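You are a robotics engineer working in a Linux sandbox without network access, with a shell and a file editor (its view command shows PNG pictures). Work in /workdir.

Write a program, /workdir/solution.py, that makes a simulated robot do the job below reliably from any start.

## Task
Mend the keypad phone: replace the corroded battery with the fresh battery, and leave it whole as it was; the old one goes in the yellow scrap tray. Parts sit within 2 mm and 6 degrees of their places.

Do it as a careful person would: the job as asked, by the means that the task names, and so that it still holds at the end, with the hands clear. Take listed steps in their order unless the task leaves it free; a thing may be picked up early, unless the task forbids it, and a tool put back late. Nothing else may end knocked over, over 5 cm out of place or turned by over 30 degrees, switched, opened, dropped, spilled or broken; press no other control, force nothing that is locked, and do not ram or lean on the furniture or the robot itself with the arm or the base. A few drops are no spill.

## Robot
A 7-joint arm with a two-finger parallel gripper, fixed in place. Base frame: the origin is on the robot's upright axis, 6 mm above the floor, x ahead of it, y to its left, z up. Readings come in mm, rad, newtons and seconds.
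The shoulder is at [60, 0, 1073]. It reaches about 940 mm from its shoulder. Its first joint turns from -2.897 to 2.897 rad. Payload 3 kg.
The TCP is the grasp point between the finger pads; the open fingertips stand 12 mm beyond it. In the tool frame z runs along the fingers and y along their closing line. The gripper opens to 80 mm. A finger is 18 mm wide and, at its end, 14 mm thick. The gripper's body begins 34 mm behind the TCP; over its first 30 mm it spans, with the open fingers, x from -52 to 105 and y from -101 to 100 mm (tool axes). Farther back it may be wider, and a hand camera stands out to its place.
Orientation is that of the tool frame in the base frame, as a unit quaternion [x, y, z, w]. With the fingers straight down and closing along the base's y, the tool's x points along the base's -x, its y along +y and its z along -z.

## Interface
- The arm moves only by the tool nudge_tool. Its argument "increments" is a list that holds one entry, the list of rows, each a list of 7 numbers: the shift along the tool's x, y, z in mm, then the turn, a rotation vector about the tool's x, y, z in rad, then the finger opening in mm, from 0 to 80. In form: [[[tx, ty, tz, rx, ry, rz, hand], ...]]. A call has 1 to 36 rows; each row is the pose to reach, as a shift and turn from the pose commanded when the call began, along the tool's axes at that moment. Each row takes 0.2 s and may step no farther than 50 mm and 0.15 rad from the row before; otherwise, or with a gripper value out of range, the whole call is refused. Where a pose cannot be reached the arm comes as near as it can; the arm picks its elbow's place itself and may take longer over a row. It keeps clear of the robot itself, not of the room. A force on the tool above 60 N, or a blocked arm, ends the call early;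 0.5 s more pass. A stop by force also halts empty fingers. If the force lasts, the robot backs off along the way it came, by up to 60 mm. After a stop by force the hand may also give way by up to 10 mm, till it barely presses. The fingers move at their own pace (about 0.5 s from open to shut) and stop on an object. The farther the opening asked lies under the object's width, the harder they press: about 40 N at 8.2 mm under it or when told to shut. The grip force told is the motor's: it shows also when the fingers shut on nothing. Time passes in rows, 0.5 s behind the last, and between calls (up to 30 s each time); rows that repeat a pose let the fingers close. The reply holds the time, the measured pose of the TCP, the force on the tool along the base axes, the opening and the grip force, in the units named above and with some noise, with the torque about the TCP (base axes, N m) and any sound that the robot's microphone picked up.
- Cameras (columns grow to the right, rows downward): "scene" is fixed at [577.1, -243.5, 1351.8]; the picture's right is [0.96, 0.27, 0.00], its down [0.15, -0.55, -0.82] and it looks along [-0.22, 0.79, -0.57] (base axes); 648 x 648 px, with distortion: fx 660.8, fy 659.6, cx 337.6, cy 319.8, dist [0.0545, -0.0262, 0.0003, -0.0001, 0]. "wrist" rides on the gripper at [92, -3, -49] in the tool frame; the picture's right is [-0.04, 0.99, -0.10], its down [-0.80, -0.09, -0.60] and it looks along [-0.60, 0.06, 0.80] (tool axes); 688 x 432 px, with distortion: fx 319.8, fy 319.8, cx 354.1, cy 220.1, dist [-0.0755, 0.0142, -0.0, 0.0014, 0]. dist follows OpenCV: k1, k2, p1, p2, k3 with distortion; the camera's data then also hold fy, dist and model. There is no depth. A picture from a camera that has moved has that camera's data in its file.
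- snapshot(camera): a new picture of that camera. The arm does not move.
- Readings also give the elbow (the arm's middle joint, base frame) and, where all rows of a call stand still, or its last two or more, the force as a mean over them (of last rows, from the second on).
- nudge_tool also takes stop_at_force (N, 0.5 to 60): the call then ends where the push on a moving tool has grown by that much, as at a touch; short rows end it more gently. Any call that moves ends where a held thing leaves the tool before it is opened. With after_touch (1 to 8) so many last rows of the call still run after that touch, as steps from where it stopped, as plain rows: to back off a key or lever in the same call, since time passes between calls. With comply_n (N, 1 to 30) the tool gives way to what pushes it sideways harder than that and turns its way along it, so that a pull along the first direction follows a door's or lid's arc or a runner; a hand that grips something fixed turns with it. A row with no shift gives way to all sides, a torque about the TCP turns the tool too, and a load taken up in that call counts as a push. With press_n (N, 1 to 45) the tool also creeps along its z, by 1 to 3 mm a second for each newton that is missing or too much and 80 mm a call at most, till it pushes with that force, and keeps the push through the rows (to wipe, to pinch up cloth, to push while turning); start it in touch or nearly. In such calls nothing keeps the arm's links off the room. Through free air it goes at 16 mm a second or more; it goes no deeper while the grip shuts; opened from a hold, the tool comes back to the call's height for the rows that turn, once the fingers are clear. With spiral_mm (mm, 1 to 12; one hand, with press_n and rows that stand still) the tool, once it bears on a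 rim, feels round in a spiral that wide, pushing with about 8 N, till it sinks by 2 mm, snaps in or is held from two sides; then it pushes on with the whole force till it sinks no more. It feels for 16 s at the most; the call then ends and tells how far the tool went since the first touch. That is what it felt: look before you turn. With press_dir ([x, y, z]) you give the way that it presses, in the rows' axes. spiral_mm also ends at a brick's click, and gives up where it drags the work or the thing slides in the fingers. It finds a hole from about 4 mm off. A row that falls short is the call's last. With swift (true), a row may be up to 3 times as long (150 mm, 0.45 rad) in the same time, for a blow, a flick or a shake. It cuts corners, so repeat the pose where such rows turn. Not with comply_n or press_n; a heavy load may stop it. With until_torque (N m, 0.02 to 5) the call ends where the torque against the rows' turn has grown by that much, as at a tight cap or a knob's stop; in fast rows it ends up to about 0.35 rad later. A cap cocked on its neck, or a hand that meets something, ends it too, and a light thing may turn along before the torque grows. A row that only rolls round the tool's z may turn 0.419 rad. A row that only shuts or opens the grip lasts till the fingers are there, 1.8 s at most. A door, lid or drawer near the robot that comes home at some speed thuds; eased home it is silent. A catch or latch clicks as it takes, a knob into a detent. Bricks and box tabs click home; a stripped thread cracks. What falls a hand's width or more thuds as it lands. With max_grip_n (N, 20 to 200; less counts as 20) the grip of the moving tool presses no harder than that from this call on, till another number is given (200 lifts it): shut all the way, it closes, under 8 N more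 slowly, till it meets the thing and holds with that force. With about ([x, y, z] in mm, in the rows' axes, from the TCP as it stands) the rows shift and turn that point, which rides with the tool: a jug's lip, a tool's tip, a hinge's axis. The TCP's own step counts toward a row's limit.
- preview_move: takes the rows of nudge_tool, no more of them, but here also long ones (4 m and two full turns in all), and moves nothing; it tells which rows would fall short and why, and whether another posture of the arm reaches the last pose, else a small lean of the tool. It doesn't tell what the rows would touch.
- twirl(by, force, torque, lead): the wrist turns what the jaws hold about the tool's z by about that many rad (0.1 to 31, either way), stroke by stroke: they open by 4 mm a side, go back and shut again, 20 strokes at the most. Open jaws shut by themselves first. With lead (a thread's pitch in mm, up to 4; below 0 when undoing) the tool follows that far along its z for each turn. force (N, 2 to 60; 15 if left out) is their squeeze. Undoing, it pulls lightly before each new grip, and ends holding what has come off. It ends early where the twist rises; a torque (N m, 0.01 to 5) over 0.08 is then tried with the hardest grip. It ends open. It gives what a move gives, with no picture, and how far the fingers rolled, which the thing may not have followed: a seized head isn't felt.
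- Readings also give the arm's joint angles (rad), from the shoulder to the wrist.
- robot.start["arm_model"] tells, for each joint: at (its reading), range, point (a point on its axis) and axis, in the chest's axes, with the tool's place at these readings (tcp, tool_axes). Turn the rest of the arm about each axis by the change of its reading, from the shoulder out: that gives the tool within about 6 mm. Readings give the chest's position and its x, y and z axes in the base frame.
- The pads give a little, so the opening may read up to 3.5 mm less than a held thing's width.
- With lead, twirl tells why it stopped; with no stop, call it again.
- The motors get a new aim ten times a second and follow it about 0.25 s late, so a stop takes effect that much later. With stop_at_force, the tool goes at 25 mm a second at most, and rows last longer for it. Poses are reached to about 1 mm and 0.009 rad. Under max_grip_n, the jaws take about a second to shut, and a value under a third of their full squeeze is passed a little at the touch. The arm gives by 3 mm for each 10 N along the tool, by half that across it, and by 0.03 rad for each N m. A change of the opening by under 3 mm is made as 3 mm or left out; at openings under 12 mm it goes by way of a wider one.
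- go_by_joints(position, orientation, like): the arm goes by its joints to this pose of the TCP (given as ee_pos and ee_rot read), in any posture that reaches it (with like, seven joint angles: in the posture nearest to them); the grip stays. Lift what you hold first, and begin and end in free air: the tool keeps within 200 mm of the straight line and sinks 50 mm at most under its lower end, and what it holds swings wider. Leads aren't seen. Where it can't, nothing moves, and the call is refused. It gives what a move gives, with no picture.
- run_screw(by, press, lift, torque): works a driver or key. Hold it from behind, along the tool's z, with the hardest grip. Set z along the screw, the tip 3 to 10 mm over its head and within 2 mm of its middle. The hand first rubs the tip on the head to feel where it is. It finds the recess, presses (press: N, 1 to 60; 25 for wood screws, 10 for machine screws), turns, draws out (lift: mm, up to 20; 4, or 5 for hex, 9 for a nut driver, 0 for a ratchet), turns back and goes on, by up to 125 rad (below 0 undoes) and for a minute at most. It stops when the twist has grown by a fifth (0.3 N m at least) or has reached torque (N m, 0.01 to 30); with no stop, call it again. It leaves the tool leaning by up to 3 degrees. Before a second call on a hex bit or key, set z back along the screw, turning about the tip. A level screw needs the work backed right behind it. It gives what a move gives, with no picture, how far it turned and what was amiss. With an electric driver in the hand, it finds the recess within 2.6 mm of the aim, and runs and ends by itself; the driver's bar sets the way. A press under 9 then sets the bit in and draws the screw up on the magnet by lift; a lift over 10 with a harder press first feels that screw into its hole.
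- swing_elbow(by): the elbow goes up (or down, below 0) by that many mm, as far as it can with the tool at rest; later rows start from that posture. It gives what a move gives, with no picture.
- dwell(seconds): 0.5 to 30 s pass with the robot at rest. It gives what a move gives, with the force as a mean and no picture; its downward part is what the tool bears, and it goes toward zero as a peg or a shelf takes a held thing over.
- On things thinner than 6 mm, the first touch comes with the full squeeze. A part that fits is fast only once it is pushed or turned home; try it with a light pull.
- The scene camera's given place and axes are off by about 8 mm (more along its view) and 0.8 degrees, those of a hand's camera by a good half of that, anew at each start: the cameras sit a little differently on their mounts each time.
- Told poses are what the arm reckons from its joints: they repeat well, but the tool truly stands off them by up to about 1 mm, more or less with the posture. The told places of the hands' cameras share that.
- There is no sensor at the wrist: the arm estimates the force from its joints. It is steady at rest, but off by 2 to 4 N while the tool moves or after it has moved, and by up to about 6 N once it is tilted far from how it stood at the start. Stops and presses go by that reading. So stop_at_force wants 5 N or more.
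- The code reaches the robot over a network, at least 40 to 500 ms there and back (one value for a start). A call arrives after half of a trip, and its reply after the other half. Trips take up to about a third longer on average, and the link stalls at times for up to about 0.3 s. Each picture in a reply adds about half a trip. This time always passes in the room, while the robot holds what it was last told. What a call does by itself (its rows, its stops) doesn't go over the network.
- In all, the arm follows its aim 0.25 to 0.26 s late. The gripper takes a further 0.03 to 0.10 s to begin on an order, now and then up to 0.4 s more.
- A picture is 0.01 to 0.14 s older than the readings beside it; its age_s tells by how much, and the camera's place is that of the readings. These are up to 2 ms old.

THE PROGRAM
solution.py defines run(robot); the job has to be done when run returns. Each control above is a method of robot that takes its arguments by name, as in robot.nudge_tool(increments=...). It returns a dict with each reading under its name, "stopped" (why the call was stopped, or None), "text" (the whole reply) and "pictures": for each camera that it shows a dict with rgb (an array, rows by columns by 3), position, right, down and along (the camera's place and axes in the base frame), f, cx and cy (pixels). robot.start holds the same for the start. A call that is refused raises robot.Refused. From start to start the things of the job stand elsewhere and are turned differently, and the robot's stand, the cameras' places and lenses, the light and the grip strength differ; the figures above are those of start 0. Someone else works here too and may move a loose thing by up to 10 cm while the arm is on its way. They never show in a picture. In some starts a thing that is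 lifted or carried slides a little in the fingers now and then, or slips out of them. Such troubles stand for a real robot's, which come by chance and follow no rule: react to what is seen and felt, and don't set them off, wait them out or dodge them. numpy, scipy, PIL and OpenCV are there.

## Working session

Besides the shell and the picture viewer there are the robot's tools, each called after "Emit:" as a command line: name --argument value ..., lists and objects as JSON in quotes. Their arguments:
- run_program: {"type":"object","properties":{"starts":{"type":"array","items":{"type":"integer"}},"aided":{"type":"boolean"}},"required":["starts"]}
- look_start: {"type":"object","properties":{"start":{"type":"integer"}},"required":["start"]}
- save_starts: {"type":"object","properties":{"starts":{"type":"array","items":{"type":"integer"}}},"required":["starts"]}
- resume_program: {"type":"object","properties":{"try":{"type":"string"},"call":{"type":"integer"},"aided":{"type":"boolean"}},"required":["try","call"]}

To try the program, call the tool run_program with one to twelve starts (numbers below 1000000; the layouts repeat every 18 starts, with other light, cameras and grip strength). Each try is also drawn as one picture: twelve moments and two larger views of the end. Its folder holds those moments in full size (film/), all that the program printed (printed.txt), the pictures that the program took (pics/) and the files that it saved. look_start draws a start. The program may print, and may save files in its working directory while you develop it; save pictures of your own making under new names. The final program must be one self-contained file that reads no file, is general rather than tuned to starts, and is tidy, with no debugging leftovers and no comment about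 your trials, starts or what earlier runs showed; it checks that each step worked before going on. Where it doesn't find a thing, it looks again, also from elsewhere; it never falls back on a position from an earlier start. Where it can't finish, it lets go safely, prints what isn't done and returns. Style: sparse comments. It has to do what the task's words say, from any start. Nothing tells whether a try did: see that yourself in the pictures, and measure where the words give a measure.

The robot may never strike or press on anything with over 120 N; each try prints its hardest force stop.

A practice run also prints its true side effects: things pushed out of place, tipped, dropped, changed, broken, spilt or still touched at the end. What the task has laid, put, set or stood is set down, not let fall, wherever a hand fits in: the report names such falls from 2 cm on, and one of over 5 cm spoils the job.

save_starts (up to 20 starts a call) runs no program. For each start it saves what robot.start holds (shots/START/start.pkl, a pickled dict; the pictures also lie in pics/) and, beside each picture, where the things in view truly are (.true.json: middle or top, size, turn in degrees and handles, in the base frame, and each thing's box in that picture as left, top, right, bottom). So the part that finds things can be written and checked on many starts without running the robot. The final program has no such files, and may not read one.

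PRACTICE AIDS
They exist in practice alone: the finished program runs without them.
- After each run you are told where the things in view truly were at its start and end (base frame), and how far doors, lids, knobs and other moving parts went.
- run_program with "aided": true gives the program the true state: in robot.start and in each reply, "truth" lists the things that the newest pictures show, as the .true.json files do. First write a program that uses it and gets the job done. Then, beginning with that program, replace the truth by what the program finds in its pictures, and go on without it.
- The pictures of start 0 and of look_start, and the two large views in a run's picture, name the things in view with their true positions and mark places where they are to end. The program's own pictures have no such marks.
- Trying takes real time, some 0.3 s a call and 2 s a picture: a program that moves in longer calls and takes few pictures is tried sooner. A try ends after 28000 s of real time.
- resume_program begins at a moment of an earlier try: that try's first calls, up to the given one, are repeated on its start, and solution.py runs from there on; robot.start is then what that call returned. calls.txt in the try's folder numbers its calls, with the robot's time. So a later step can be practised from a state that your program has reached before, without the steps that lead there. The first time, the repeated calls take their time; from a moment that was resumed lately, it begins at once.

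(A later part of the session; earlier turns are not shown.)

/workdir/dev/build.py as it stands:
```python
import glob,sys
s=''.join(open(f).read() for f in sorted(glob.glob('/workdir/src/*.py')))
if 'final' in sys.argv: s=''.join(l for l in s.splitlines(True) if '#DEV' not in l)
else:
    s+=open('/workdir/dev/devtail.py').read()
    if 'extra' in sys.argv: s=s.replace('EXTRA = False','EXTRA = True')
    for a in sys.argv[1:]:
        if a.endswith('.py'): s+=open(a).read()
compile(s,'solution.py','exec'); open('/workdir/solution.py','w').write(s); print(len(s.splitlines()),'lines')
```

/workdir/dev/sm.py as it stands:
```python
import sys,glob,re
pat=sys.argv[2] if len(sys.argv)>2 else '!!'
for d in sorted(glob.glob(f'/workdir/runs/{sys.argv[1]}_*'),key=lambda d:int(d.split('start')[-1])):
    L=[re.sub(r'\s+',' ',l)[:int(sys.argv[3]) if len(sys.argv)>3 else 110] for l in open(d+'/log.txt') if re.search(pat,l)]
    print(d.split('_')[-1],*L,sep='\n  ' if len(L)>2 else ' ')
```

```bash
cd /workdir/src && cat f_job.py; cat ../dev/devtail.py
```

```text
# ---------------------------------------------------------------- the repair

BY_THE_SIDES = np.pi
PROUD = 1.1
SHALLOW = 1.7
AWKWARD = 20.0
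FINGER_ROOM = 20.0
FINGER_GAP = 4.5
PITCHES = np.radians(np.arange(-15, 41, 5))
TURNING_GRASPS = [(0.0, PITCHES[-1]), (BY_THE_SIDES, PITCHES[-1])]
BEARINGS = [(0, 0), (-15, 0), (0, 24), (-15, 0), (0, 30), (21, 0)]
MAT_SPOTS = list(product(range(-240, 241, 12), range(-180, 181, 12)))


def for_turning(part, turn, pitch):
    return part.overturned and (turn, pitch) in TURNING_GRASPS


def cheapest(plans):
    return min((plan for plan in plans if plan[0] < AWKWARD), key=lambda plan: plan[0], default=None)


class Repair(Bench):
    def __init__(self, robot):
        super().__init__(robot)
        self.held = None
        self.grip = None
        self.untouched = {self.cover, self.old}
        self.pushed_home = None
        self.failed_turns = []
        self.pushes = []
        self.tray_checks = 0
        self.used_spots = []

    def near_seat(self, part, distance, angle):
        error = step_between(self.seat(part), part.pose)
        close = np.linalg.norm(error[:2]) < distance and abs(error[2]) < 4 and abs(error[5]) < angle
        return close and not part.overturned

    def hand_for(self, part, turn, pitch):
        """The tool's pose in the part's frame, the fingertips just above its underside."""
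        off_centre = 0.3 * part.size[0] * for_turning(part, turn, pitch)
        depth = 0.78 * part.size[2] * self.scale
        return moved(hand_on(turn, pitch), off_centre * flat(turn) - depth * UP)

    def grasp_for(self, part, turn, pitch):
        """The tool's pose for a grasp; on a part that lies aslant the lower finger is raised a little."""
        pose = part.pose @ self.hand_for(part, turn, pitch)
        roll = 0.22 * pose[2, 1]
        return moved(pose @ offset([0, 0, 0, roll, 0, 0]), abs(roll) * self.span(part, turn) / 2 * UP)

    def seat_pitch(self, part):
        """The handiest pitch for holding a part in its seat."""
        def cost(pitch):
            return self.strain(self.seat(part) @ self.hand_for(part, BY_THE_SIDES, pitch)) + 1.25 * abs(pitch)

        return min(PITCHES, key=cost)

    def span(self, part, turn):
        return part.size[int(abs(np.cos(turn)) > 0.5)] * self.scale

    def in_tray(self, part):
        if self.tray.pose is None:
            return False
        x, y, z = step_between(self.tray.pose, part.pose)[:3]
        return abs(x) < 48 and abs(y) < 36 and z < 4

    def footprint(self, part, pose, margin=0.0):
        grid = np.array(list(product(np.linspace(-0.5, 0.5, 5), np.linspace(-0.5, 0.5, 5), [0])))
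        return apply(pose, grid * (part.size * self.scale + [0, 2 * margin, 0]))

    def grasp_turns(self, part):
        return [turn for turn in (BY_THE_SIDES, 0.0, np.pi / 2, -np.pi / 2) if self.span(part, turn) < 66]

    def choose_grasp(self, part, to_seat=False, seated=False):
        """The cost, turn and pitch of the handiest grasp."""
        def cost(turn, pitch):
            grasp = self.grasp_for(part, turn, pitch)
            tips = fingertips(grasp, self.span(part, turn) + 2 * FINGER_GAP)
            short = (self.ground(tips, part) - tips[:, 2]).max()
            total = self.strain(grasp) + 3 * self.failed_turns.count(turn)
            total += AWKWARD * (short > SHALLOW and not seated)
            if part.overturned and to_seat:
                return total + (0 if for_turning(part, turn, pitch) else 3 + abs(pitch) + abs(np.sin(turn)))
            regrip = 4.0 if to_seat else 1.5
            onward = self.strain(self.seat(part) @ self.hand_for(part, turn, pitch)) if to_seat else 0.0
            return total + 2.5 * abs(pitch) + (min(onward, regrip) if turn == BY_THE_SIDES else regrip)

        best = min((cost(*grasp), *grasp) for grasp in product(self.grasp_turns(part), PITCHES))
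        log('grasp', part.name, np.degrees(best[1:]), round(best[0], 2), self.arm.spare_reach(part.pose @ self.hand_for(part, *best[1:])), self.clearance(part.pose @ self.hand_for(part, *best[1:])))  #DEV
        return best

    def above(self, pose, lift=8.0):
        return with_tips_at(pose, max(self.top + 8, tip_height(pose) + lift))

    def head_in(self, view, slack=(2, 2, 2, 0, 0, 0.01)):
        result = fit(head_edges, [view], self.phone.pose, self.scale, slack, reaches=(12, 8, 5, 3, 2, 2))
        log('   head', step_between(self.phone.pose, result.pose) * [1, 1, 1, 57, 57, 57], round(result.support, 2))  #DEV
        return result

    def refresh_phone(self, view):
        head = self.head_in(view)
        if head.support < 0.5:
            raise Trouble("the phone is not in its place")
        self.phone.pose = head.pose

    def refresh_grip(self, view):
        """Measure how the held part sits in the fingers, since it may have slid."""
        def attempt(slide, sink, lean):
            guess = view.tool @ self.grip @ offset([slide, 0, -sink, 0, lean, 0])
            return fit(self.held.face.edges, [view], guess, self.scale, [4, 0.6, 2, 0.01, 0.05, 0.02])

        best = attempt(0, 0, 0)
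        if best.support < 0.8:
            others = [attempt(*start) for start in product((0, -4, 4, -9, 9), (0, 3), (0, -0.2, 0.2))]
            best = max(others, key=lambda result: result.support)
        log('   in hand', step_between(view.tool @ self.grip, best.pose) * [1, 1, 1, 57, 57, 57], round(best.support, 2))  #DEV
        if best.support < 0.55:
            raise Trouble(f"the {self.held.name} sits badly in the fingers")
        self.grip = np.linalg.inv(view.tool) @ best.pose

    def slide_cost(self, part, end):
        """How hard it is to slide a part to this pose, and how badly it would lie there."""
        before, after = self.footprint(part, part.pose), self.footprint(part, end)
        distance = apart(part.pose, end)
        swept = np.vstack([before + t * (after - before) * [1, 1, 0]
                           for t in np.arange(1, 0, -10 / distance)])
        blocked = (self.ground(swept, part) > swept[:, 2] - part.size[2] + 3).sum()
        perched = self.ground(after, part).max() - self.table
        crowded = np.mean(self.room(self.footprint(part, end, FINGER_ROOM), part) < 8)
        cramped = self.room(fingertips(end, part.size[1] + 2 * FINGER_GAP), part).min() < 10
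        regrasp = min(self.strain(end @ self.hand_for(part, turn, 0.0)) for turn in self.grasp_turns(part))
        return distance / 100 + blocked / 3 + perched / 10 + 4 * crowded + 1.5 * cramped + min(regrasp, 4)

    def push_plans(self, part):
        """Ways to push a part along the mat, each as its cost, side, tool pose and shift."""
        slants = ((0, 0), (0, -6), (0, 6), (-0.2, 0), (-0.2, 6), (0.2, 0), (0.2, -6))
        for side, (steer, aside), distance in product(QUARTERS, slants, range(25, 140, 15)):
            half = self.span(part, side + np.pi / 2) / 2
            face = levelled(part.pose @ turned(side) @ level([-half, aside, 0])) @ turned(steer)
            end = at_height(face @ level([distance + half, -aside, 0], -side), self.table + part.size[2])
            tried = sum(6 + 3 * (side == earlier) for pose, earlier in self.pushes if apart(pose, part.pose) < 3)
            cost = self.slide_cost(part, end) + abs(aside) / 15 + abs(steer) + tried
            shift = (distance + 10) * face[:3, 0]
            for turn, pitch in product(QUARTERS, (0, 0.25, 0.5)):
                start = face @ level([-19 - 5 * abs(np.sin(turn)), 0, 0]) @ hand_on(turn, pitch)
                track = np.vstack([fingertips(start) + t * shift for t in np.linspace(0, 1, distance // 8)])
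                start = with_tips_at(start, self.ground(track, part).max() + 2)
                if tip_height(start) < face[2, 3] - 2:
                    strain = self.strain(start) + self.strain(moved(start, shift))
                    yield cost + strain + 2 * pitch + abs(np.sin(turn)) * distance / 20, side, start, shift

    def push_along(self, part, start, shift):
        """Push a part sideways with the shut fingers, stopping at any resistance."""
        arm = self.arm
        self.travel(self.above(start))
        arm.open(0)
        arm.move(start, step=2, stop_at_force=8)
        if arm.pose[2, 3] < start[2, 3] + 1.5:
            arm.move(moved(start, shift), step=4, stop_at_force=9)
            log('   touch', arm.pose[:3, 3] - start[:3, 3] - shift, arm.now['stopped'])  #DEV
            part.pose = moved(part.pose, arm.pose[:3, 3] - start[:3, 3])
            arm.shift(-4 * unit(shift), hold=0)
        arm.move(self.above(arm.pose), step=12)

    def push_clear(self, part):
        """Push a part out onto open mat; tells whether there was a way."""
        plan = cheapest(self.push_plans(part))
        if plan:
            _, side, start, shift = plan
            log('slide', part.name, _, np.degrees(side), shift @ levelled(part.pose)[:3, :3], step_between(levelled(part.pose), start), tip_height(start) - self.table)  #DEV
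            self.pushes.append((part.pose, side))
            self.push_along(part, start, shift)
        return bool(plan)

    def push_off_rim(self, part):
        """Nudge a part that is propped on the tray's rim down into the tray; tells whether it did."""
        rim = self.table + TRAY[2] * self.scale
        downhill = unit(part.pose[:3, 2] * [1, 1, 0])
        behind = level(part.pose[:3, 3] - 46 * downhill, np.arctan2(downhill[1], downhill[0]))
        starts = [at_height(behind, rim + 1) @ hand_on(turn, pitch)
                  for turn, pitch in product(QUARTERS, (0, 0.25))]
        plan = cheapest((self.strain(start) + self.strain(moved(start, 32 * downhill)), start)
                        for start in starts)
        if not plan or self.footprint(part, part.pose)[:, 2].max() < rim + 3:
            return False
        self.push_along(part, plan[1], 32 * downhill)
        return True

    def plan_pick(self, part, to_seat, seated):
        """The turn and pitch for a grasp; a part that lies awkwardly is first pushed clear."""
        cost, turn, pitch = self.choose_grasp(part, to_seat or seated, seated)
        awkward = cost >= AWKWARD or tilt_of(part.pose) > 0.28 or len(self.failed_turns) > 1
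        if awkward and not seated and not self.in_tray(part) and self.push_clear(part):
            self.failed_turns.clear()
            raise Trouble(f"the {part.name} lay awkwardly and had to be pushed aside")
        if cost == np.inf:
            raise Trouble(f"the {part.name} is out of the hand's reach")
        return turn, pitch

    def pick(self, part, to_seat=False):
        arm = self.arm
        seated = self.near_seat(part, 2.5, 0.07)
        turn, pitch = self.plan_pick(part, to_seat, seated)
        self.travel(moved(self.above(part.pose @ hand_on(turn, pitch)), 4 * UP), hold=2)
        arm.open(80)
        view = arm.picture()
        if part in self.untouched:
            self.refresh_phone(view)
            part.pose = self.seat(part)
        else:
            seen = fit(part.face.edges, [view], part.pose, self.scale, [1, 1, 0.3, 0.01, 0.01, 0.02])
            log('   still there', step_between(part.pose, seen.pose) * [1, 1, 1, 57, 57, 57], seen.support)  #DEV
            if seen.support < 0.5 or apart(seen.pose, part.pose) > FINGER_GAP:
                raise Trouble(f"the {part.name} has moved")
        self.failed_turns.append(turn)
        grasp = self.grasp_for(part, turn, pitch)
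        arm.open(self.span(part, turn) + 2 * FINGER_GAP)
        arm.move(grasp, step=2, stop_at_force=8)
        short = arm.pose[2, 3] - grasp[2, 3]
        log('   descent', bool(arm.now['stopped']), short)  #DEV
        if short > SHALLOW:
            raise Trouble(f"a finger finds no room beside the {part.name}")
        if short < 1.2:
            arm.settle(grasp)
        self.untouched.discard(part)
        arm.grip(self.span(part, turn))
        self.failed_turns.clear()
        self.pushed_home = None
        self.held, self.grip = part, np.linalg.inv(arm.pose) @ part.pose
        dev_in_hand(self)  #DEV
        if seated:
            self.unseat()
        arm.move(self.above(grasp), step=8)
        return turn, pitch

    def unseat(self):
        """Pull the gripped part off; if the phone comes along, jam it sideways in its jig."""
        arm = self.arm
        home, rest = arm.pose, arm.force
        for along, across in BEARINGS:
            arm.pull(along * self.phone.pose[:3, 0] + across * flat(self.outward))
            arm.move(at_height(home, max(arm.pose[2, 3], home[2, 3] + 4)), hold=2)
            for _ in range(3 if along or across else 0):
                arm.settle(moved(home, 4.5 * UP))
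            head = self.head_in(arm.picture(), (1, 1, 4, 0, 0, 0.01))
            if head.support > 0.5 and head.pose[2, 3] < self.top + 2:
                return
            arm.settle(moved(home, 3 * UP))
            arm.move(home, step=1.5, stop_at_force=8)
            arm.push(rest, 20)
        self.release()
        raise Trouble("the phone comes out of its jig")

    def release(self):
        arm = self.arm
        self.held.pose, self.held = arm.pose @ self.grip, None
        arm.open(arm.width + 11)
        arm.move(self.above(arm.pose), step=12)

    def set_down(self, pose):
        arm, goal = self.arm, pose @ np.linalg.inv(self.grip)
        self.used_spots.append(pose)
        self.travel(self.above(goal), step=25)
        arm.move(moved(goal, 4 * UP), step=4, stop_at_force=8)
        touched = arm.lower(arm.pose[2, 3] - goal[2, 3] + 9)
        log('set down', touched, arm.pose[:3, 3] - goal[:3, 3], pose)  #DEV
        if not touched or arm.pose[2, 3] > goal[2, 3] + 12:
            raise Trouble(f"the {self.held.name} cannot be set down there")
        arm.shift(2 * UP, hold=0)
        self.release()

    def parking_cost(self, pose):
        return apart(pose, self.arm.pose) / 400 + 2 * sum(apart(pose, spot) < 50 for spot in self.used_spots)

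    def park(self):
        """Lay the held part on bare mat, where it is easy to take up again."""
        part, hand = self.held, np.linalg.inv(self.grip)
        grasps = TURNING_GRASPS if part.overturned else [(BY_THE_SIDES, self.seat_pitch(part))]
        regrasps = [self.hand_for(part, *grasp) for grasp in grasps]
        height = self.table + part.size[2] * self.scale
        best, lowest = None, np.inf
        for (x, y), turn in product(MAT_SPOTS, np.arange(-3, 4) / 2):
            cost = np.hypot(x, y) / 100 + abs(turn)
            if cost > lowest:
                continue
            pose = at_height(self.seat(part) @ level([x, y, 0], turn), height)
            room = self.room(self.footprint(part, pose, FINGER_ROOM), part).min()
            if room > 6:
                cost += max(0, 1 - room / 20) + self.parking_cost(pose) + self.strain(pose @ hand)
                cost += min(AWKWARD, *(self.strain(pose @ regrasp) for regrasp in regrasps))
                if cost < lowest:
                    best, lowest = pose, cost
        if best is None:
            raise Trouble(f"there is no room to lay down the {part.name}")
        self.set_down(best)

    def trip_plans(self):
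        """Ways to trip the held part on open mat, each as its cost, two tool poses and sweep."""
        part = self.held
        for (x, y), heading in product(MAT_SPOTS, np.arange(12) * np.pi / 6):
            upright = self.mat.frame @ rigid(pointing_down(heading, 0.0), [x, y, 0])
            room = self.room(apply(upright, [[t, 0, 0] for t in range(0, 141, 20)]), part).min()
            if room > 0.8 * part.size[1]:
                start, sweep = upright @ offset([0, 0, 0, 0, -0.58, 0]), 100 * upright[:3, 0]
                foot = self.footprint(part, start @ self.grip)[:, 2].min()
                start = moved(start, (self.table + 2 - foot) * UP)
                approach = self.above(start @ offset([0, 0, 0, 0, 0.9, 0]))
                strain = sum(map(self.strain, (approach, start, moved(start, sweep))))
                yield strain + 100 / room + self.parking_cost(start), approach, start, sweep

    def turn_over(self):
        """Stand the held part on its free end and tip it onto its other face."""
        arm, part = self.arm, self.held
        plan = cheapest(self.trip_plans())
        if not plan:
            raise Trouble(f"there is no room to turn the {part.name} over")
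        cost = plan[0]  #DEV
        _, approach, start, sweep = plan
        self.used_spots.append(start)
        log('turn over', cost, start @ self.grip, start)  #DEV
        self.travel(approach, step=25)
        arm.move(moved(start, 8 * UP), step=4)
        if not arm.lower(18):
            raise Trouble(f"the {part.name} does not stand on the mat")
        arm.trip(sweep)
        part.pose, self.held = at_height(levelled(arm.pose), self.table + part.size[2]), None
        part.overturned = False
        arm.move(self.above(arm.pose, lift=30), step=12)

    def line_up(self):
        """Bring the held part just above its seat; gives the tool's pose with the part home."""
        arm, part = self.arm, self.held
        for height in (10, 10) if part is self.cover else (5, 3.5):
            view = arm.picture()
            self.refresh_grip(view)
            self.refresh_phone(view)
            goal = self.seat(part) @ np.linalg.inv(self.grip)
            if arm.spare_reach(goal) < 0 or self.clearance(goal) < 3:
                raise Trouble(f"the {part.name} has turned in the fingers")
            arm.settle(at_height(goal, arm.pose[2, 3]))
            arm.settle(moved(goal, height * UP))
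        return goal

    def push_in(self, goal):
        """Lower the held part into its seat and push; tells whether it went home."""
        arm = self.arm
        rest, arm.clicked = arm.force, False
        arm.move(goal, step=1.5, hold=2, stop_at_force=7)
        log('   lowered', step_between(goal, arm.pose) * [1, 1, 1, 57, 57, 57], arm.force - rest)  #DEV
        if self.held is self.cover:
            on_rim = arm.pose[2, 3] < goal[2, 3] + 3
            arm.push(rest, 18, 48 * on_rim)
        else:
            arm.push(rest, 10)
        log('   pushed', step_between(goal, arm.pose) * [1, 1, 1, 57, 57, 57], arm.force - rest)  #DEV
        return arm.clicked if self.held is self.cover else arm.pose[2, 3] < goal[2, 3] + PROUD

    def insert(self):
        arm, part = self.arm, self.held
        goal = self.seat(part) @ np.linalg.inv(self.grip)
        if self.grip[0, 0] < 0.5 or abs(self.grip[1, 2]) > 0.02 or self.strain(goal) == np.inf:
            return self.park()
        self.travel(self.above(goal), step=25, hold=2)
        goal = self.line_up()
        home = self.push_in(goal)
        if not home and part is self.fresh:
            arm.wriggle()
            home = self.push_in(at_height(arm.pose, goal[2, 3]))
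        dev_in_hand(self)  #DEV
        self.release()
        self.pushed_home = part if home else None

    def press_cover(self):
        """Press on the cover with the shut fingers; tells whether it clicked home."""
        arm = self.arm
        touch = self.cover.pose @ hand_on(BY_THE_SIDES, self.seat_pitch(self.cover))
        self.travel(self.above(touch))
        arm.open(0)
        rest, arm.clicked = arm.force, False
        if arm.lower(14):
            arm.push(rest, 18, 48)
        arm.move(self.above(touch), step=8)
        return arm.clicked

    def refit(self, part):
        """Bring a part to its seat, unless it has been pushed home and is seen lying there."""
        self.locate(part)
        log('   off seat', step_between(self.seat(part), part.pose) * [1, 1, 1, 57, 57, 57])  #DEV
        if self.pushed_home is part and self.near_seat(part, 1.5, 0.05) and tilt_of(part.pose) < 0.05:
            return True
        if part is self.cover and self.near_seat(part, 1.1, 0.025) and self.press_cover():
            self.pushed_home = part
            return False
        if for_turning(part, *self.pick(part, to_seat=True)):
            self.turn_over()
        elif part.overturned:
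            self.park()
        else:
            self.insert()
        return False

    def take_off_cover(self):
        if self.cover not in self.untouched:
            self.locate(self.cover)
            pose = self.cover.pose
            if pose[2, 3] < self.table + COVER[2] * self.scale + 2.5 and tilt_of(pose) < 0.05:
                return True
        self.pick(self.cover)
        self.park()
        return False

    def scrap_old_battery(self):
        old = self.old
        if old.face.pattern is None:
            view = self.look(old.pose[:3, 3], yaw_of(old.pose) + np.pi, 0.5)
            seen = fit(top_edges, [view], self.seat(old), self.scale, LEVEL_SLACK / 5)
            log('old in bay', step_between(self.seat(old), seen.pose), seen.support)  #DEV
            if seen.support < 0.5:
                raise Trouble("no battery shows in the open phone")
            old.face.pattern = hues(view.flatten(seen.pose, (25, 15), self.scale)[0])
        self.locate(self.tray)
        if old not in self.untouched:
            self.locate(old)
            if self.in_tray(old):
                self.tray_checks += 1
                return self.tray_checks > 3 or not self.push_off_rim(old)
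        self.pick(old)
        self.drop_in_tray()
        return False

    def drop_in_tray(self):
        hand, height = np.linalg.inv(self.grip), self.table + 4 + BATTERY[2] * self.scale

        def cost(pose):
            turn = self.arm.heading(pose @ hand) - self.arm.heading(self.arm.pose)
            return self.strain(pose @ hand) + abs(turn) / 3 + apart(pose, self.tray.pose) / 15 + 8 * tilt_of(pose)

        pose = min((at_height(self.tray.pose @ level([x, 0, 0], turn) @ offset([0, 0, 0, 0, lean, 0]),
                              height + 25 * abs(lean))
                    for x, turn, lean in product((0, -15, 15), np.arange(12) * np.pi / 6, (0, -0.3, 0.3))),
                   key=cost)
        if cost(pose) == np.inf:
            raise Trouble("the scrap tray is out of reach")
        self.travel(self.above(pose @ hand), step=25, hold=2)
        view = self.arm.picture()
        view.hide(apply(view.tool @ self.grip, BATTERY_SOLID * self.scale * 1.2))
        if not shows_tray(view, self.tray.pose):
            raise Trouble("the scrap tray has moved")
        self.set_down(pose)

    def fit_fresh_battery(self):
        return self.refit(self.fresh)

    def close_phone(self):
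        return self.refit(self.cover)

    def look_round(self):
        self.survey()
        return True

    def stand_back(self):
        self.look(self.phone.pose[:3, 3], self.outward, 0.1, 300)
        return True

    def free_hand(self):
        """Raise the hand and put down whatever it still holds."""
        arm = self.arm
        for _ in range(3):
            try:
                if self.mat:
                    arm.move(self.above(arm.pose, lift=0), step=8)
                if arm.held_width:
                    self.park()
                break
            except (Trouble, self.robot.Refused) as trouble:
                print(f"Trouble: {trouble}.")
        with suppress(Trouble, self.robot.Refused):
            if arm.held_width:
                arm.lower(60, step=3)
                self.release()
        if self.held:
            self.held.pose, self.held = at_height(arm.pose @ self.grip, self.table + 10), None

    def carry_out(self, step):
        """Repeat a step until it sees its work done."""
        self.failed_turns.clear()
        for _ in range(20):
            try:
                log('==', step.__name__, self.arm.now['time'])  #DEV
                if step():
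                    return True
            except (Trouble, self.robot.Refused) as trouble:
                print(f"Trouble: {trouble}.")
                self.free_hand()
        return False


def run(robot):
    repair = Repair(robot)
    steps = [(repair.look_round, "finding the phone"),
             (repair.take_off_cover, "taking off the cover"),
             (repair.scrap_old_battery, "putting the corroded battery in the scrap tray"),
             (repair.fit_fresh_battery, "fitting the fresh battery"),
             (repair.close_phone, "closing the phone"),
             (repair.scrap_old_battery, "checking the scrap tray")]
    while steps and repair.carry_out(steps[0][0]):
        steps.pop(0)
    if repair.mat:
        repair.carry_out(repair.stand_back)
    print("Not done: " + ", ".join(name for _, name in steps) + "." if steps else "The phone is mended.")


import pickle, traceback, time as _time
np.set_printoptions(suppress=True, precision=2, linewidth=200)
DEV = dict(T={}, meta=[], calls=[], n=0, lines=[])
_print = print
def log(*a):
    a = [np.r_[x[:3, 3], np.degrees([yaw_of(x), tilt_of(x)])].round(1) if getattr(x, 'shape', 0) == (4, 4) else round(float(x), 2) if isinstance(x, float) else x for x in a]
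    DEV['lines'].append(f"[{DEV['n']}/p{len(DEV['meta']) - 1}] " + ' '.join(map(str, a)))
def print(*a):
    log('!!', *a); _print(f"[{DEV['n']}]", *a)
def error_of(part, pose):
    x = DEV['T'].get({'cover': 'battery cover', 'scrap tray': 'yellow scrap tray'}.get(part.name, part.name))
    return '' if not x else ('truth', (pose[:3, 3] - [*x['centre'][:2], x['foot_top_z'][1]]).round(1).tolist(), x['yaw'], x['tilt'])
def dev_in_hand(s):
    if not EXTRA: return
    v = s.arm.picture(); s.head_in(v)
    f = fit(s.held.face.edges, [v], v.tool @ s.grip, s.scale, [4, 0.6, 2, 0.01, 0.05, 0.02])
    log('   (dev in hand)', step_between(v.tool @ s.grip, f.pose) * [1, 1, 1, 57, 57, 57], f.support)
class Spy:
    def __init__(s, robot):
        s.r = robot; s.start = robot.start; s.Refused = robot.Refused; s.now = robot.start
    def nudge_tool(s, **kw):
        r = s.now = s.r.nudge_tool(**kw); DEV['n'] += 1; rows = kw.pop('increments')[0]
        DEV['calls'].append(f"[{DEV['n']}] t{r['time']} n{len(rows)} {np.round(rows[-1], 3).tolist()} {kw} -> {r['ee_pos']} F {r.get('mean force', r['wrist_force'])} w {r['gripper_width']} g {r['grasp_force']} {r.get('heard') or ''} {r['stopped'] or ''}")
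        if r.get('heard'): log('   heard', r['heard'])
        return r
    def snapshot(s, camera):
        r = s.r.snapshot(camera=camera); DEV['n'] += 1
        for x in r.pop('truth', []): DEV['T'][x['name']] = x
        if camera == 'wrist':
            DEV['meta'].append(dict(tag=str(DEV['n']) + 'c', cam={k: v for k, v in r['pictures']['wrist'].items() if k != 'rgb'}, pos=s.now['ee_pos'], quat=s.now['ee_rot'], width=s.now['gripper_width'], truth=dict(DEV['T'])))
        return r
_run = run
EXTRA = False
def run(robot):
    t = _time.process_time()
    try: _run(Spy(robot))
    except Exception: print(traceback.format_exc())
    finally:
        _print('calls', DEV['n'], 'pics', len(DEV['meta']), 'cpu', round(_time.process_time() - t))
        pickle.dump(DEV['meta'], open('meta.pkl', 'wb')); open('log.txt', 'w').write('\n'.join(DEV['lines']) + '\n'); open('moves.txt', 'w').write('\n'.join(DEV['calls']) + '\n')
```

```bash
cd /workdir/dev && python3 build.py && python3 sm.py 049 'slide|touch|located|grasp|!!' 220 | head -40; ls /workdir | head; ls /workdir/*/049* | head -20
```

```text
1663 lines
start1008
  [7/p2] located fresh battery [350.9 526.6 746.5 -95.7 16.8] ('truth', [-2.1, 0.6, -7.5], -96.0, 163) OVERTURNED 
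  [7/p2] grasp fresh battery [-90. 0.] 4.0 175.17 22.52 
  [7/p2] slide fresh battery 0.73 180.0 [-80. 0. 0.] [44.25 0. 10.34 3.14 -0. 0. ] 10.46 
  [11/p2] touch [ 0.44 -0.24 0.38] None 
  [13/p2] !! Trouble: the fresh battery lay awkwardly and had to be pushed aside. 
  [21/p5] located fresh battery [351.9 555.1 738.9 -95.7 0. ] ('truth', [-1.1, 0.1, -0.1], -96.0, 180) OVERTURNED 
  [21/p5] grasp fresh battery [180. 0.] 23.06 164.03 15.6 
  [21/p5] slide fresh battery 9.41 0.0 [34.3 -6.95 0. ] [-44.14 3.77 9.44 0.31 3.13 0. ] 2.0 
  [25/p5] touch [0.71 0.01 0.24] None 
  [27/p5] !! Trouble: the fresh battery lay awkwardly and had to be pushed aside. 
  [35/p8] located fresh battery [ 342.3 530.9 738.7 -107.6 0. ] ('truth', [-1.7, -0.1, -0.3], -108.0, 180) OVERTURNED 
  [35/p8] grasp fresh battery [0. 0.] 23.07 27.4 15.37 
  [35/p8] slide fresh battery 17.57 0.0 [34.3 6.95 0. ] [-44.14 -9.77 9.67 3.13 0.31 0. ] 2.0 
  [39/p8] touch [-0.45 0.3 0.04] None 
  [41/p8] !! Trouble: the fresh battery lay awkwardly and had to be pushed aside. 
  [49/p11] located fresh battery [338.6 506.8 739. 84.1 0. ] ('truth', [-1.4, -0.2, -0.0], -96.0, 180) OVERTURNED 
  [49/p11] grasp fresh battery [0. 0.] 23.06 211.6 15.66 
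  [53/p12] !! Trouble: a finger finds no room beside the fresh battery. 
  [61/p15] located fresh battery [338.5 506.8 738.9 84.1 0. ] ('truth', [-1.5, -0.2, -0.1], -96.0, 180) OVERTURNED 
  [61/p15] grasp fresh battery [180. 0.] 23.71 5.57 15.57 
  [65/p16] !! Trouble: a finger finds no room beside the fresh battery. 
  [73/p19] located fresh battery [338.5 506.7 739.2 84.1 0. ] ('truth', [-1.5, -0.3, 0.2], -96.0, 180) OVERTURNED 
  [73/p19] grasp fresh battery [-90. 0.] 24.05 85.65 15.86 
  [77/p20] !! Trouble: a finger finds no room beside the fresh battery. 
  [85/p23] located fresh battery [338.6 506.9 738.9 -95.8 0. ] ('truth', [-1.4, -0.1, -0.1], -96.0, 180) OVERTURNED 
  [85/p23] grasp fresh battery [90. 0.] 24.06 85.71 15.58 
  [89/p24] !! Trouble: a finger finds no room beside the fresh battery. 
  [97/p27] located fresh battery [338.7 506.6 738.8 -95.9 0. ] ('truth', [-1.3, -0.4, -0.2], -96.0, 180) OVERTURNED 
  [97/p27] grasp fresh battery [180. 0.] 26.06 211.71 15.48 
  [101/p28] !! Trouble: a finger finds no room beside the fresh battery. 
  [109/p31] located fresh battery [338.7 506.9 739.1 84.1 0. ] ('truth', [-1.3, -0.1, 0.1], -96.0, 180) OVERTURNED 
  [109/p31] grasp fresh battery [0. 0.] 26.05 211.47 15.83 
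  [113/p32] !! Trouble: a finger finds no room beside the fresh battery. 
  [121/p35] located fresh battery [338.8 506.8 739.3 -95.9 0. ] ('truth', [-1.2, -0.2, 0.3], -96.0, 180) OVERTURNED 
  [121/p35] grasp fresh battery [-90. 0.] 27.04 162.61 15.93 
  [125/p36] !! Trouble: a finger finds no room beside the fresh battery. 
  [133/p39] located fresh battery [338.8 506.7 739.4 84.2 0. ] ('truth', [-1.2, -0.3, 0.4], -96.0, 180) OVERTURNED 
  [133/p39] grasp fresh battery [90. 0.] 27.04 162.55 16.1 
  [137/p40] !! Trouble: a finger finds no room beside the fresh battery. 
dev
pics
runs
shots
solution.py
src
start0
calls.txt
film
film.png
log.txt
meta.pkl
moves.txt
pics
printed.txt
solution.py
```

Emit:
run_program --starts '[66,67,68,69,70,71,72,73,74,75,76,77]'

```text
start 66: the program ran to its end; ended at 250 s after 189 calls; force stops 0; side effects: none; picture: runs/050_start66/film.png
truly, at the start (base frame, mm): fresh battery middle [533.0, 409.0, 757.0], turned 120.0 degrees; red keypad phone middle [410.0, 541.0, 763.0], turned -46.0 degrees; battery cover middle [401.0, 551.0, 767.0], turned -46.0 degrees; scrap top [238.0, 647.0, 744.0], turned -47.0 degrees; yellow scrap tray middle [238.0, 647.0, 752.0], turned -47.0 degrees; battery rest middle [531.0, 412.0, 747.0], turned -43.0 degrees
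truly, at the end (base frame, mm): red keypad phone middle [410.0, 541.0, 763.0], turned -46.0 degrees; battery cover middle [401.0, 551.0, 767.0], turned -46.0 degrees; corroded battery middle [237.0, 648.0, 746.0], turned -50.0 degrees; scrap top [238.0, 648.0, 744.0], turned -47.0 degrees; leaflet middle [620.0, 598.0, 873.0], turned -53.0 degrees; battery rest middle [531.0, 412.0, 747.0], turned -43.0 degrees; yellow scrap tray middle [238.0, 648.0, 752.0], turned -47.0 degrees
[189] The phone is mended.
calls 189 pics 46 cpu 9

start 67: the program ran to its end; ended at 263 s after 210 calls; force stops 0; side effects: none; picture: runs/050_start67/film.png
truly, at the start (base frame, mm): fresh battery middle [192.0, 612.0, 758.0], turned 136.0 degrees; red keypad phone middle [380.0, 616.0, 765.0], turned -44.0 degrees; battery cover middle [370.0, 626.0, 769.0], turned -44.0 degrees; scrap top [513.0, 451.0, 744.0], turned -39.0 degrees; battery rest middle [188.0, 610.0, 748.0], turned -34.0 degrees
truly, at the end (base frame, mm): red keypad phone middle [380.0, 616.0, 765.0], turned -44.0 degrees; battery cover middle [370.0, 626.0, 769.0], turned -44.0 degrees; corroded battery middle [511.0, 453.0, 747.0], turned -40.0 degrees; scrap top [513.0, 451.0, 744.0], turned -39.0 degrees; battery rest middle [188.0, 610.0, 748.0], turned -34.0 degrees; yellow scrap tray middle [513.0, 451.0, 753.0], turned -39.0 degrees; leaflet middle [642.0, 789.0, 873.0], turned -38.0 degrees
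[100] Trouble: the part slipped out of the fingers.
[210] The phone is mended.
calls 210 pics 50 cpu 11

start 68: the program ran to its end; ended at 300 s after 193 calls; force stops 0; side effects: none; picture: runs/050_start68/film.png
truly, at the start (base frame, mm): fresh battery middle [296.0, 745.0, 765.0], turned -73.0 degrees; red keypad phone middle [418.0, 579.0, 774.0], turned -52.0 degrees; battery cover middle [409.0, 591.0, 777.0], turned -52.0 degrees; scrap top [525.0, 422.0, 752.0], turned -65.0 degrees
truly, at the end (base frame, mm): red keypad phone middle [418.0, 579.0, 774.0], turned -52.0 degrees; battery cover middle [409.0, 591.0, 777.0], turned -52.0 degrees; corroded battery middle [525.0, 423.0, 755.0], turned -40.0 degrees; scrap top [525.0, 422.0, 752.0], turned -65.0 degrees; yellow scrap tray middle [525.0, 422.0, 761.0], turned -65.0 degrees; leaflet middle [625.0, 665.0, 881.0], turned -51.0 degrees; battery rest middle [298.0, 741.0, 756.0], turned -73.0 degrees
[31] Trouble: the part slipped out of the fingers.
[50] Trouble: the part slipped out of the fingers.
[193] The phone is mended.
calls 193 pics 50 cpu 11

start 69: the program ran to its end; ended at 243 s after 186 calls; force stops 0; side effects: none; picture: runs/050_start69/film.png
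truly, at the start (base frame, mm): fresh battery middle [259.0, 680.0, 757.0], turned 152.0 degrees; red keypad phone middle [406.0, 608.0, 765.0], turned -48.0 degrees; battery cover middle [396.0, 619.0, 768.0], turned -48.0 degrees; scrap top [533.0, 435.0, 744.0], turned -31.0 degrees; eye cup middle [594.0, 180.0, 749.0], turned -12.0 degrees; yellow scrap tray middle [533.0, 435.0, 752.0], turned -31.0 degrees; eye cup middle [622.0, 105.0, 749.0], turned -44.0 degrees; optical head middle [741.0, 268.0, 810.0], turned -50.0 degrees
truly, at the end (base frame, mm): red keypad phone middle [406.0, 608.0, 765.0], turned -48.0 degrees; battery cover middle [396.0, 619.0, 768.0], turned -48.0 degrees; corroded battery middle [532.0, 436.0, 746.0], turned -60.0 degrees; scrap top [533.0, 435.0, 744.0], turned -31.0 degrees; battery rest middle [260.0, 682.0, 747.0], turned -55.0 degrees; yellow scrap tray middle [533.0, 435.0, 752.0], turned -31.0 degrees; leaflet middle [533.0, 806.0, 873.0], turned -30.0 degrees
[186] The phone is mended.
calls 186 pics 46 cpu 10

start 70: the program ran to its end; ended at 423 s after 265 calls; force stops 0; side effects: none; picture: runs/050_start70/film.png
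truly, at the start (base frame, mm): fresh battery middle [144.0, 732.0, 763.0], turned 148.0 degrees; red keypad phone middle [291.0, 761.0, 769.0], turned -41.0 degrees; battery cover middle [280.0, 770.0, 773.0], turned -41.0 degrees; scrap top [432.0, 633.0, 749.0], turned -36.0 degrees; battery rest middle [144.0, 728.0, 752.0], turned -47.0 degrees
truly, at the end (base frame, mm): red keypad phone middle [291.0, 761.0, 769.0], turned -41.0 degrees; battery cover middle [280.0, 770.0, 773.0], turned -41.0 degrees; corroded battery middle [429.0, 633.0, 751.0], turned -40.0 degrees; scrap top [432.0, 633.0, 749.0], turned -36.0 degrees; battery rest middle [144.0, 728.0, 752.0], turned -47.0 degrees; yellow scrap tray middle [432.0, 633.0, 757.0], turned -36.0 degrees; leaflet middle [417.0, 988.0, 877.0], turned -52.0 degrees
[37] Trouble: the part slipped out of the fingers.
[171] Trouble: the part slipped out of the fingers.
[265] The phone is mended.
calls 265 pics 58 cpu 16

start 71: the program ran to its end; ended at 292 s after 227 calls; force stops 0; side effects: none; picture: runs/050_start71/film.png
truly, at the start (base frame, mm): fresh battery middle [254.0, 745.0, 757.0], turned 133.0 degrees; red keypad phone middle [381.0, 610.0, 763.0], turned -40.0 degrees; battery cover middle [370.0, 619.0, 766.0], turned -40.0 degrees; scrap top [504.0, 475.0, 743.0], turned -45.0 degrees; yellow scrap tray middle [504.0, 475.0, 752.0], turned -45.0 degrees
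truly, at the end (base frame, mm): red keypad phone middle [381.0, 610.0, 763.0], turned -40.0 degrees; battery cover middle [370.0, 619.0, 766.0], turned -40.0 degrees; corroded battery middle [538.0, 467.0, 746.0], turned -48.0 degrees; scrap top [504.0, 475.0, 743.0], turned -45.0 degrees; yellow scrap tray middle [504.0, 475.0, 752.0], turned -45.0 degrees; battery rest middle [250.0, 746.0, 747.0], turned -53.0 degrees; leaflet middle [566.0, 745.0, 872.0], turned -25.0 degrees
[227] The phone is mended.
calls 227 pics 54 cpu 14

start 72: the program ran to its end; ended at 269 s after 176 calls; force stops 0; side effects: none; picture: runs/050_start72/film.png
truly, at the start (base frame, mm): fresh battery middle [299.0, 505.0, 753.0], turned -53.0 degrees; red keypad phone middle [436.0, 491.0, 758.0], turned -52.0 degrees; battery cover middle [427.0, 502.0, 762.0], turned -52.0 degrees; scrap top [570.0, 325.0, 738.0], turned -47.0 degrees; battery rest middle [300.0, 500.0, 742.0], turned -54.0 degrees; leaflet middle [662.0, 529.0, 867.0], turned -48.0 degrees; yellow scrap tray middle [570.0, 325.0, 747.0], turned -47.0 degrees
truly, at the end (base frame, mm): red keypad phone middle [436.0, 491.0, 758.0], turned -52.0 degrees; battery cover middle [427.0, 502.0, 762.0], turned -51.0 degrees; corroded battery middle [568.0, 327.0, 741.0], turned -50.0 degrees; scrap top [570.0, 325.0, 738.0], turned -47.0 degrees; battery rest middle [300.0, 500.0, 742.0], turned -54.0 degrees; yellow scrap tray middle [570.0, 325.0, 747.0], turned -47.0 degrees; leaflet middle [662.0, 529.0, 867.0], turned -48.0 degrees; eye cup middle [557.0, 110.0, 744.0], turned -101.0 degrees
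[176] The phone is mended.
calls 176 pics 46 cpu 10

start 73: the program ran to its end; ended at 339 s after 208 calls; force stops 0; side effects: none; picture: runs/050_start73/film.png
truly, at the start (base frame, mm): fresh battery middle [201.0, 851.0, 754.0], turned -42.0 degrees; red keypad phone middle [277.0, 631.0, 762.0], turned -39.0 degrees; battery cover middle [265.0, 641.0, 766.0], turned -39.0 degrees; scrap top [443.0, 489.0, 741.0], turned -37.0 degrees; yellow scrap tray middle [443.0, 489.0, 749.0], turned -37.0 degrees
truly, at the end (base frame, mm): red keypad phone middle [277.0, 631.0, 762.0], turned -39.0 degrees; battery cover middle [265.0, 641.0, 766.0], turned -39.0 degrees; corroded battery middle [441.0, 491.0, 743.0], turned -40.0 degrees; scrap top [443.0, 489.0, 741.0], turned -37.0 degrees; yellow scrap tray middle [443.0, 489.0, 749.0], turned -37.0 degrees; battery rest middle [199.0, 849.0, 744.0], turned -29.0 degrees; leaflet middle [488.0, 848.0, 869.0], turned -35.0 degrees; eye cup middle [499.0, 317.0, 745.0], turned -52.0 degrees
[208] The phone is mended.
calls 208 pics 50 cpu 11

start 74: the program ran to its end; ended at 240 s after 193 calls; force stops 0; side effects: none; picture: runs/050_start74/film.png
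truly, at the start (base frame, mm): fresh battery middle [839.0, -310.0, 754.0], turned 157.0 degrees; red keypad phone middle [696.0, -407.0, 760.0], turned -141.0 degrees; battery cover middle [707.0, -398.0, 764.0], turned -141.0 degrees; scrap top [527.0, -501.0, 740.0], turned -152.0 degrees; yellow scrap tray middle [527.0, -501.0, 748.0], turned -152.0 degrees
truly, at the end (base frame, mm): red keypad phone middle [696.0, -407.0, 760.0], turned -141.0 degrees; battery cover middle [707.0, -398.0, 764.0], turned -140.0 degrees; corroded battery middle [527.0, -500.0, 742.0], turned -150.0 degrees; scrap top [527.0, -501.0, 740.0], turned -152.0 degrees; yellow scrap tray middle [527.0, -501.0, 748.0], turned -152.0 degrees; battery rest middle [837.0, -309.0, 744.0], turned -170.0 degrees; leaflet middle [746.0, -653.0, 869.0], turned -140.0 degrees
[193] The phone is mended.
calls 193 pics 46 cpu 9

start 75: the program ran to its end; ended at 299 s after 187 calls; force stops 0; side effects: none; picture: runs/050_start75/film.png
truly, at the start (base frame, mm): fresh battery middle [53.0, 694.0, 763.0], turned 100.0 degrees; red keypad phone middle [216.0, 635.0, 770.0], turned -44.0 degrees; battery cover middle [207.0, 644.0, 773.0], turned -44.0 degrees; scrap top [347.0, 461.0, 750.0], turned -57.0 degrees; battery rest middle [50.0, 699.0, 753.0], turned -83.0 degrees; leaflet middle [296.0, 795.0, 879.0], turned -39.0 degrees; yellow scrap tray middle [347.0, 461.0, 759.0], turned -57.0 degrees
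truly, at the end (base frame, mm): red keypad phone middle [216.0, 635.0, 770.0], turned -44.0 degrees; battery cover middle [207.0, 644.0, 773.0], turned -44.0 degrees; corroded battery middle [345.0, 463.0, 753.0], turned -30.0 degrees; scrap top [347.0, 461.0, 750.0], turned -57.0 degrees; leaflet middle [296.0, 795.0, 879.0], turned -39.0 degrees; battery rest middle [50.0, 699.0, 753.0], turned -83.0 degrees; yellow scrap tray middle [347.0, 461.0, 759.0], turned -57.0 degrees
[187] The phone is mended.
calls 187 pics 46 cpu 10

start 76: the program ran to its end; ended at 272 s after 216 calls; force stops 0; side effects: none; picture: runs/050_start76/film.png
truly, at the start (base frame, mm): fresh battery middle [182.0, 770.0, 751.0], turned -47.0 degrees; red keypad phone middle [330.0, 639.0, 758.0], turned -43.0 degrees; battery cover middle [320.0, 649.0, 761.0], turned -43.0 degrees; scrap top [446.0, 493.0, 737.0], turned -38.0 degrees; eye cup middle [554.0, 282.0, 742.0], turned -40.0 degrees; optical head middle [653.0, 334.0, 806.0], turned -24.0 degrees; eye cup middle [636.0, 174.0, 742.0], turned -62.0 degrees; yellow scrap tray middle [446.0, 493.0, 745.0], turned -38.0 degrees; stop collar middle [710.0, 134.0, 740.0], turned -29.0 degrees
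truly, at the end (base frame, mm): red keypad phone middle [330.0, 639.0, 758.0], turned -43.0 degrees; battery cover middle [320.0, 649.0, 761.0], turned -43.0 degrees; corroded battery middle [444.0, 494.0, 740.0], turned -40.0 degrees; scrap top [446.0, 493.0, 737.0], turned -38.0 degrees; yellow scrap tray middle [446.0, 493.0, 745.0], turned -38.0 degrees; battery rest middle [183.0, 765.0, 741.0], turned -40.0 degrees; leaflet middle [478.0, 845.0, 866.0], turned -27.0 degrees
[144] Trouble: the cover lay awkwardly and had to be pushed aside.
[216] The phone is mended.
calls 216 pics 53 cpu 13

start 77: the program ran to its end; ended at 265 s after 199 calls; force stops 0; side effects: none; picture: runs/050_start77/film.png
truly, at the start (base frame, mm): fresh battery middle [393.0, 574.0, 760.0], turned -22.0 degrees; red keypad phone middle [275.0, 702.0, 767.0], turned -41.0 degrees; battery cover middle [264.0, 711.0, 770.0], turned -41.0 degrees; scrap top [55.0, 772.0, 747.0], turned -67.0 degrees; battery rest middle [397.0, 577.0, 750.0], turned -26.0 degrees; eye cup middle [504.0, 281.0, 751.0], turned 12.0 degrees; eye cup middle [567.0, 246.0, 751.0], turned -14.0 degrees; optical head middle [700.0, 410.0, 817.0], turned 19.0 degrees
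truly, at the end (base frame, mm): red keypad phone middle [275.0, 702.0, 767.0], turned -41.0 degrees; battery cover middle [264.0, 711.0, 770.0], turned -41.0 degrees; corroded battery middle [53.0, 773.0, 749.0], turned -40.0 degrees; scrap top [55.0, 773.0, 747.0], turned -67.0 degrees; battery rest middle [397.0, 577.0, 750.0], turned -26.0 degrees; yellow scrap tray middle [55.0, 773.0, 755.0], turned -67.0 degrees; leaflet middle [503.0, 821.0, 875.0], turned -54.0 degrees
[199] The phone is mended.
calls 199 pics 50 cpu 11
```

```bash
cd /workdir/runs; grep -v -E 'cand|match|pull' 050_start71/log.txt | cut -c1-200 | sed -n 18,70p; echo; grep -v -E 'cand|match|pull' 050_start76/log.txt | cut -c1-200 | grep -E -A14 '== close_phone' | head -40
```

```text
[49/p14] old in bay [ 0.21 -0.3  -0.48  0.    0.    0.  ] 0.99
[51/p15] located scrap tray [503.2 476.6 756.1 130.    0. ]  
[51/p15] grasp corroded battery [180.   0.] 0.0 105.44 28.97
[53/p16]    head [ 0.14  0.17 -0.    0.    0.    0.07] 1.0
[55/p16]    descent False -0.29
[60/p16] grip 30.4 31.3 22.0
[64/p17]    head [-0.43 -0.12  0.04  0.    0.    0.02] 0.93
[67/p18]    tray [1. 0.]
[70/p18] set down True [ 0.51  0.09 -0.45] [503.2 476.6 749.2 -50.    0. ]
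[73/p18] == scrap_old_battery 92.6
[76/p19] located scrap tray [500.9 477.7 756.1 130.    0. ]  
[90/p26] located corroded battery [538.  467.5 748.  -48.1   0. ]  
[90/p26] == fit_fresh_battery 115.9
[98/p29] located fresh battery [254.5 744.8 759.8 132.7   0. ]  
[98/p29]    off seat [-173.22   21.71   -8.15    0.      0.    171.79]
[98/p29] grasp fresh battery [-90.   0.] 4.0 27.19 27.28
[100/p30]    still there [ 0.36  0.16  0.15 -0.25 -0.11 -0.07] 0.99
[102/p30]    descent False -0.04
[107/p30] grip 48.0 48.8 21.4
[111/p30] set down True [-0.24  0.88 -0.4 ] [252.  640.2 745.2 -39.9   0. ]
[114/p30] == fit_fresh_battery 160.6
[121/p33] located fresh battery [252.7 640.3 745.4 -39.9   0. ]  
[121/p33]    off seat [-107.49  -59.52  -22.52    0.      0.      0.  ]
[121/p33] grasp fresh battery [180.   0.] 0.0 124.51 17.83
[123/p34]    still there [ 0.22  0.03 -0.14  0.05 -0.2   0.01] 1.0
[125/p34]    descent False 0.13
[130/p34] grip 30.4 31.3 22.3
[133/p35]    in hand [ 0.34 -1.02 -0.93 -0.02 -0.01 -0.18] 0.99
[133/p35]    head [-0.46 -0.16 -0.11  0.    0.    0.05] 1.0
[139/p36]    in hand [ 0.09 -0.06  0.06 -0.01 -0.05  0.03] 1.0
[139/p36]    head [ 0.3   0.02 -0.19  0.    0.    0.02] 1.0
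[148/p36]    lowered [-0.12 -0.19 -1.81 -0.25 -0.22  0.11] [-0.23 -1.35  3.67]
[151/p36] push [ 0.13 -3.16  9.72] [ 0.44 -0.1   0.7 ] [ 0.02 -0.43 -4.44]
[152/p36]    pushed [ 0.14  0.26 -0.21 -0.04 -0.3   0.11] [ 0.6 -0.5  4.4]
[154/p36] == fit_fresh_battery 208.8
[161/p39] located fresh battery [373.1 617.  768.5 -40.    0. ]  
[161/p39]    off seat [-0.03  0.1   0.91  0.    0.   -0.12]
[161/p39] == close_phone 215.6
[167/p42] located cover [301.7 536.6 746.9 -40.    0. ]  
[167/p42]    off seat [   0.3  -107.4   -22.45    0.      0.     -0.16]
[167/p42] grasp cover [180.   0.] 0.0 203.09 18.57
[169/p43]    still there [ 0.3  -0.12 -0.03  0.07 -0.06  0.03] 1.0
[171/p43]    descent False -0.51
[176/p43] grip 43.3 44.0 21.7
[179/p44]    in hand [ 0.15 -0.36 -1.43 -0.03  0.4   0.05] 0.92
[179/p44]    head [-0.11  0.07  0.21  0.    0.   -0.04] 0.85
[186/p45]    in hand [ 0.   -0.03  0.    0.1   0.07  0.02] 0.92
[186/p45]    head [ 0.12 -0.1  -0.05  0.    0.   -0.07] 0.83
[195/p45]    lowered [ 0.03 -0.09 -0.66  0.08 -0.11 -0.02] [-0.66 -2.19  3.97]
[207/p45]    heard snap
[207/p45] push [-0.37 -1.1  31.22] [0.24 0.46 1.7 ] [ -1.42  -5.28 -19.2 ]
[208/p45]    pushed [ 0.27  0.37  0.94  0.51 -0.26 -0.12] [-0.2 -1.8  1. ]
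[210/p45] == close_phone 273.3

[124/p31] == close_phone 152.7
[138/p38] located cover [171.3 586.1 740.  -42.    0. ]  
[138/p38]    off seat [ -65.76 -146.58  -23.79    0.      0.      1.02]
[138/p38] grasp cover [180.   0.] 20.0 193.67 17.01
[138/p38] slide cover 0.48 180.0 [-34.3    6.95   0.  ] [57.84 -3.77  6.97  3.13 -0.31  0.  ] 2.0
[142/p38]    touch [0.71 0.11 0.29] None
[144/p38] !! Trouble: the cover lay awkwardly and had to be pushed aside.
[145/p38] == close_phone 186.9
[152/p41] located cover [155.8 608.2 740.3 -45.6   0. ]  
[152/p41]    off seat [ -92.18 -140.89  -23.55    0.      0.     -2.65]
[152/p41] grasp cover [180.   0.] 0.0 175.02 17.26
[154/p42]    still there [ 0.04 -0.29 -0.14 -0.02  0.12 -0.03] 1.0
[156/p42]    descent False 0.22
[161/p42] grip 44.9 45.9 43.2
[164/p43]    in hand [ 0.14  1.08 -3.64  0.23  0.46  0.25] 0.95
[164/p43]    head [ 0.47  0.4   0.08  0.    0.   -0.01] 0.8
[172/p44]    in hand [ 0.    0.01 -0.02  0.    0.   -0.01] 0.84
[172/p44]    head [-0.02 -0.2  -0.    0.    0.   -0.04] 0.75
[180/p44]    lowered [ 0.53  0.19 -0.91 -0.37 -0.1   0.04] [0.4 0.  3.1]
[196/p44]    heard snap
[196/p44] push [-0.85 -5.45 38.93] [-0.31 -0.46  3.69] [ -0.59  -4.6  -25.6 ]
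[197/p44]    pushed [ 0.21 -0.24  2.78  0.05 -0.27  0.05] [ 1.1 -3.1  2.7]
[199/p44] == close_phone 251.7
[206/p47] located cover [320.  648.4 764.4 -43.2   0. ]  
[206/p47]    off seat [ 0.08  0.19  0.45  0.    0.   -0.13]
[206/p47] == scrap_old_battery 258.3
[208/p48] located scrap tray [443.8 494.  749.1 -40.    0. ]  
[214/p51] located corroded battery [443.6 492.9 740.4 -39.8   3.1]  
[214/p51] == stand_back 267.2
[216/p52] !! The phone is mended.
```

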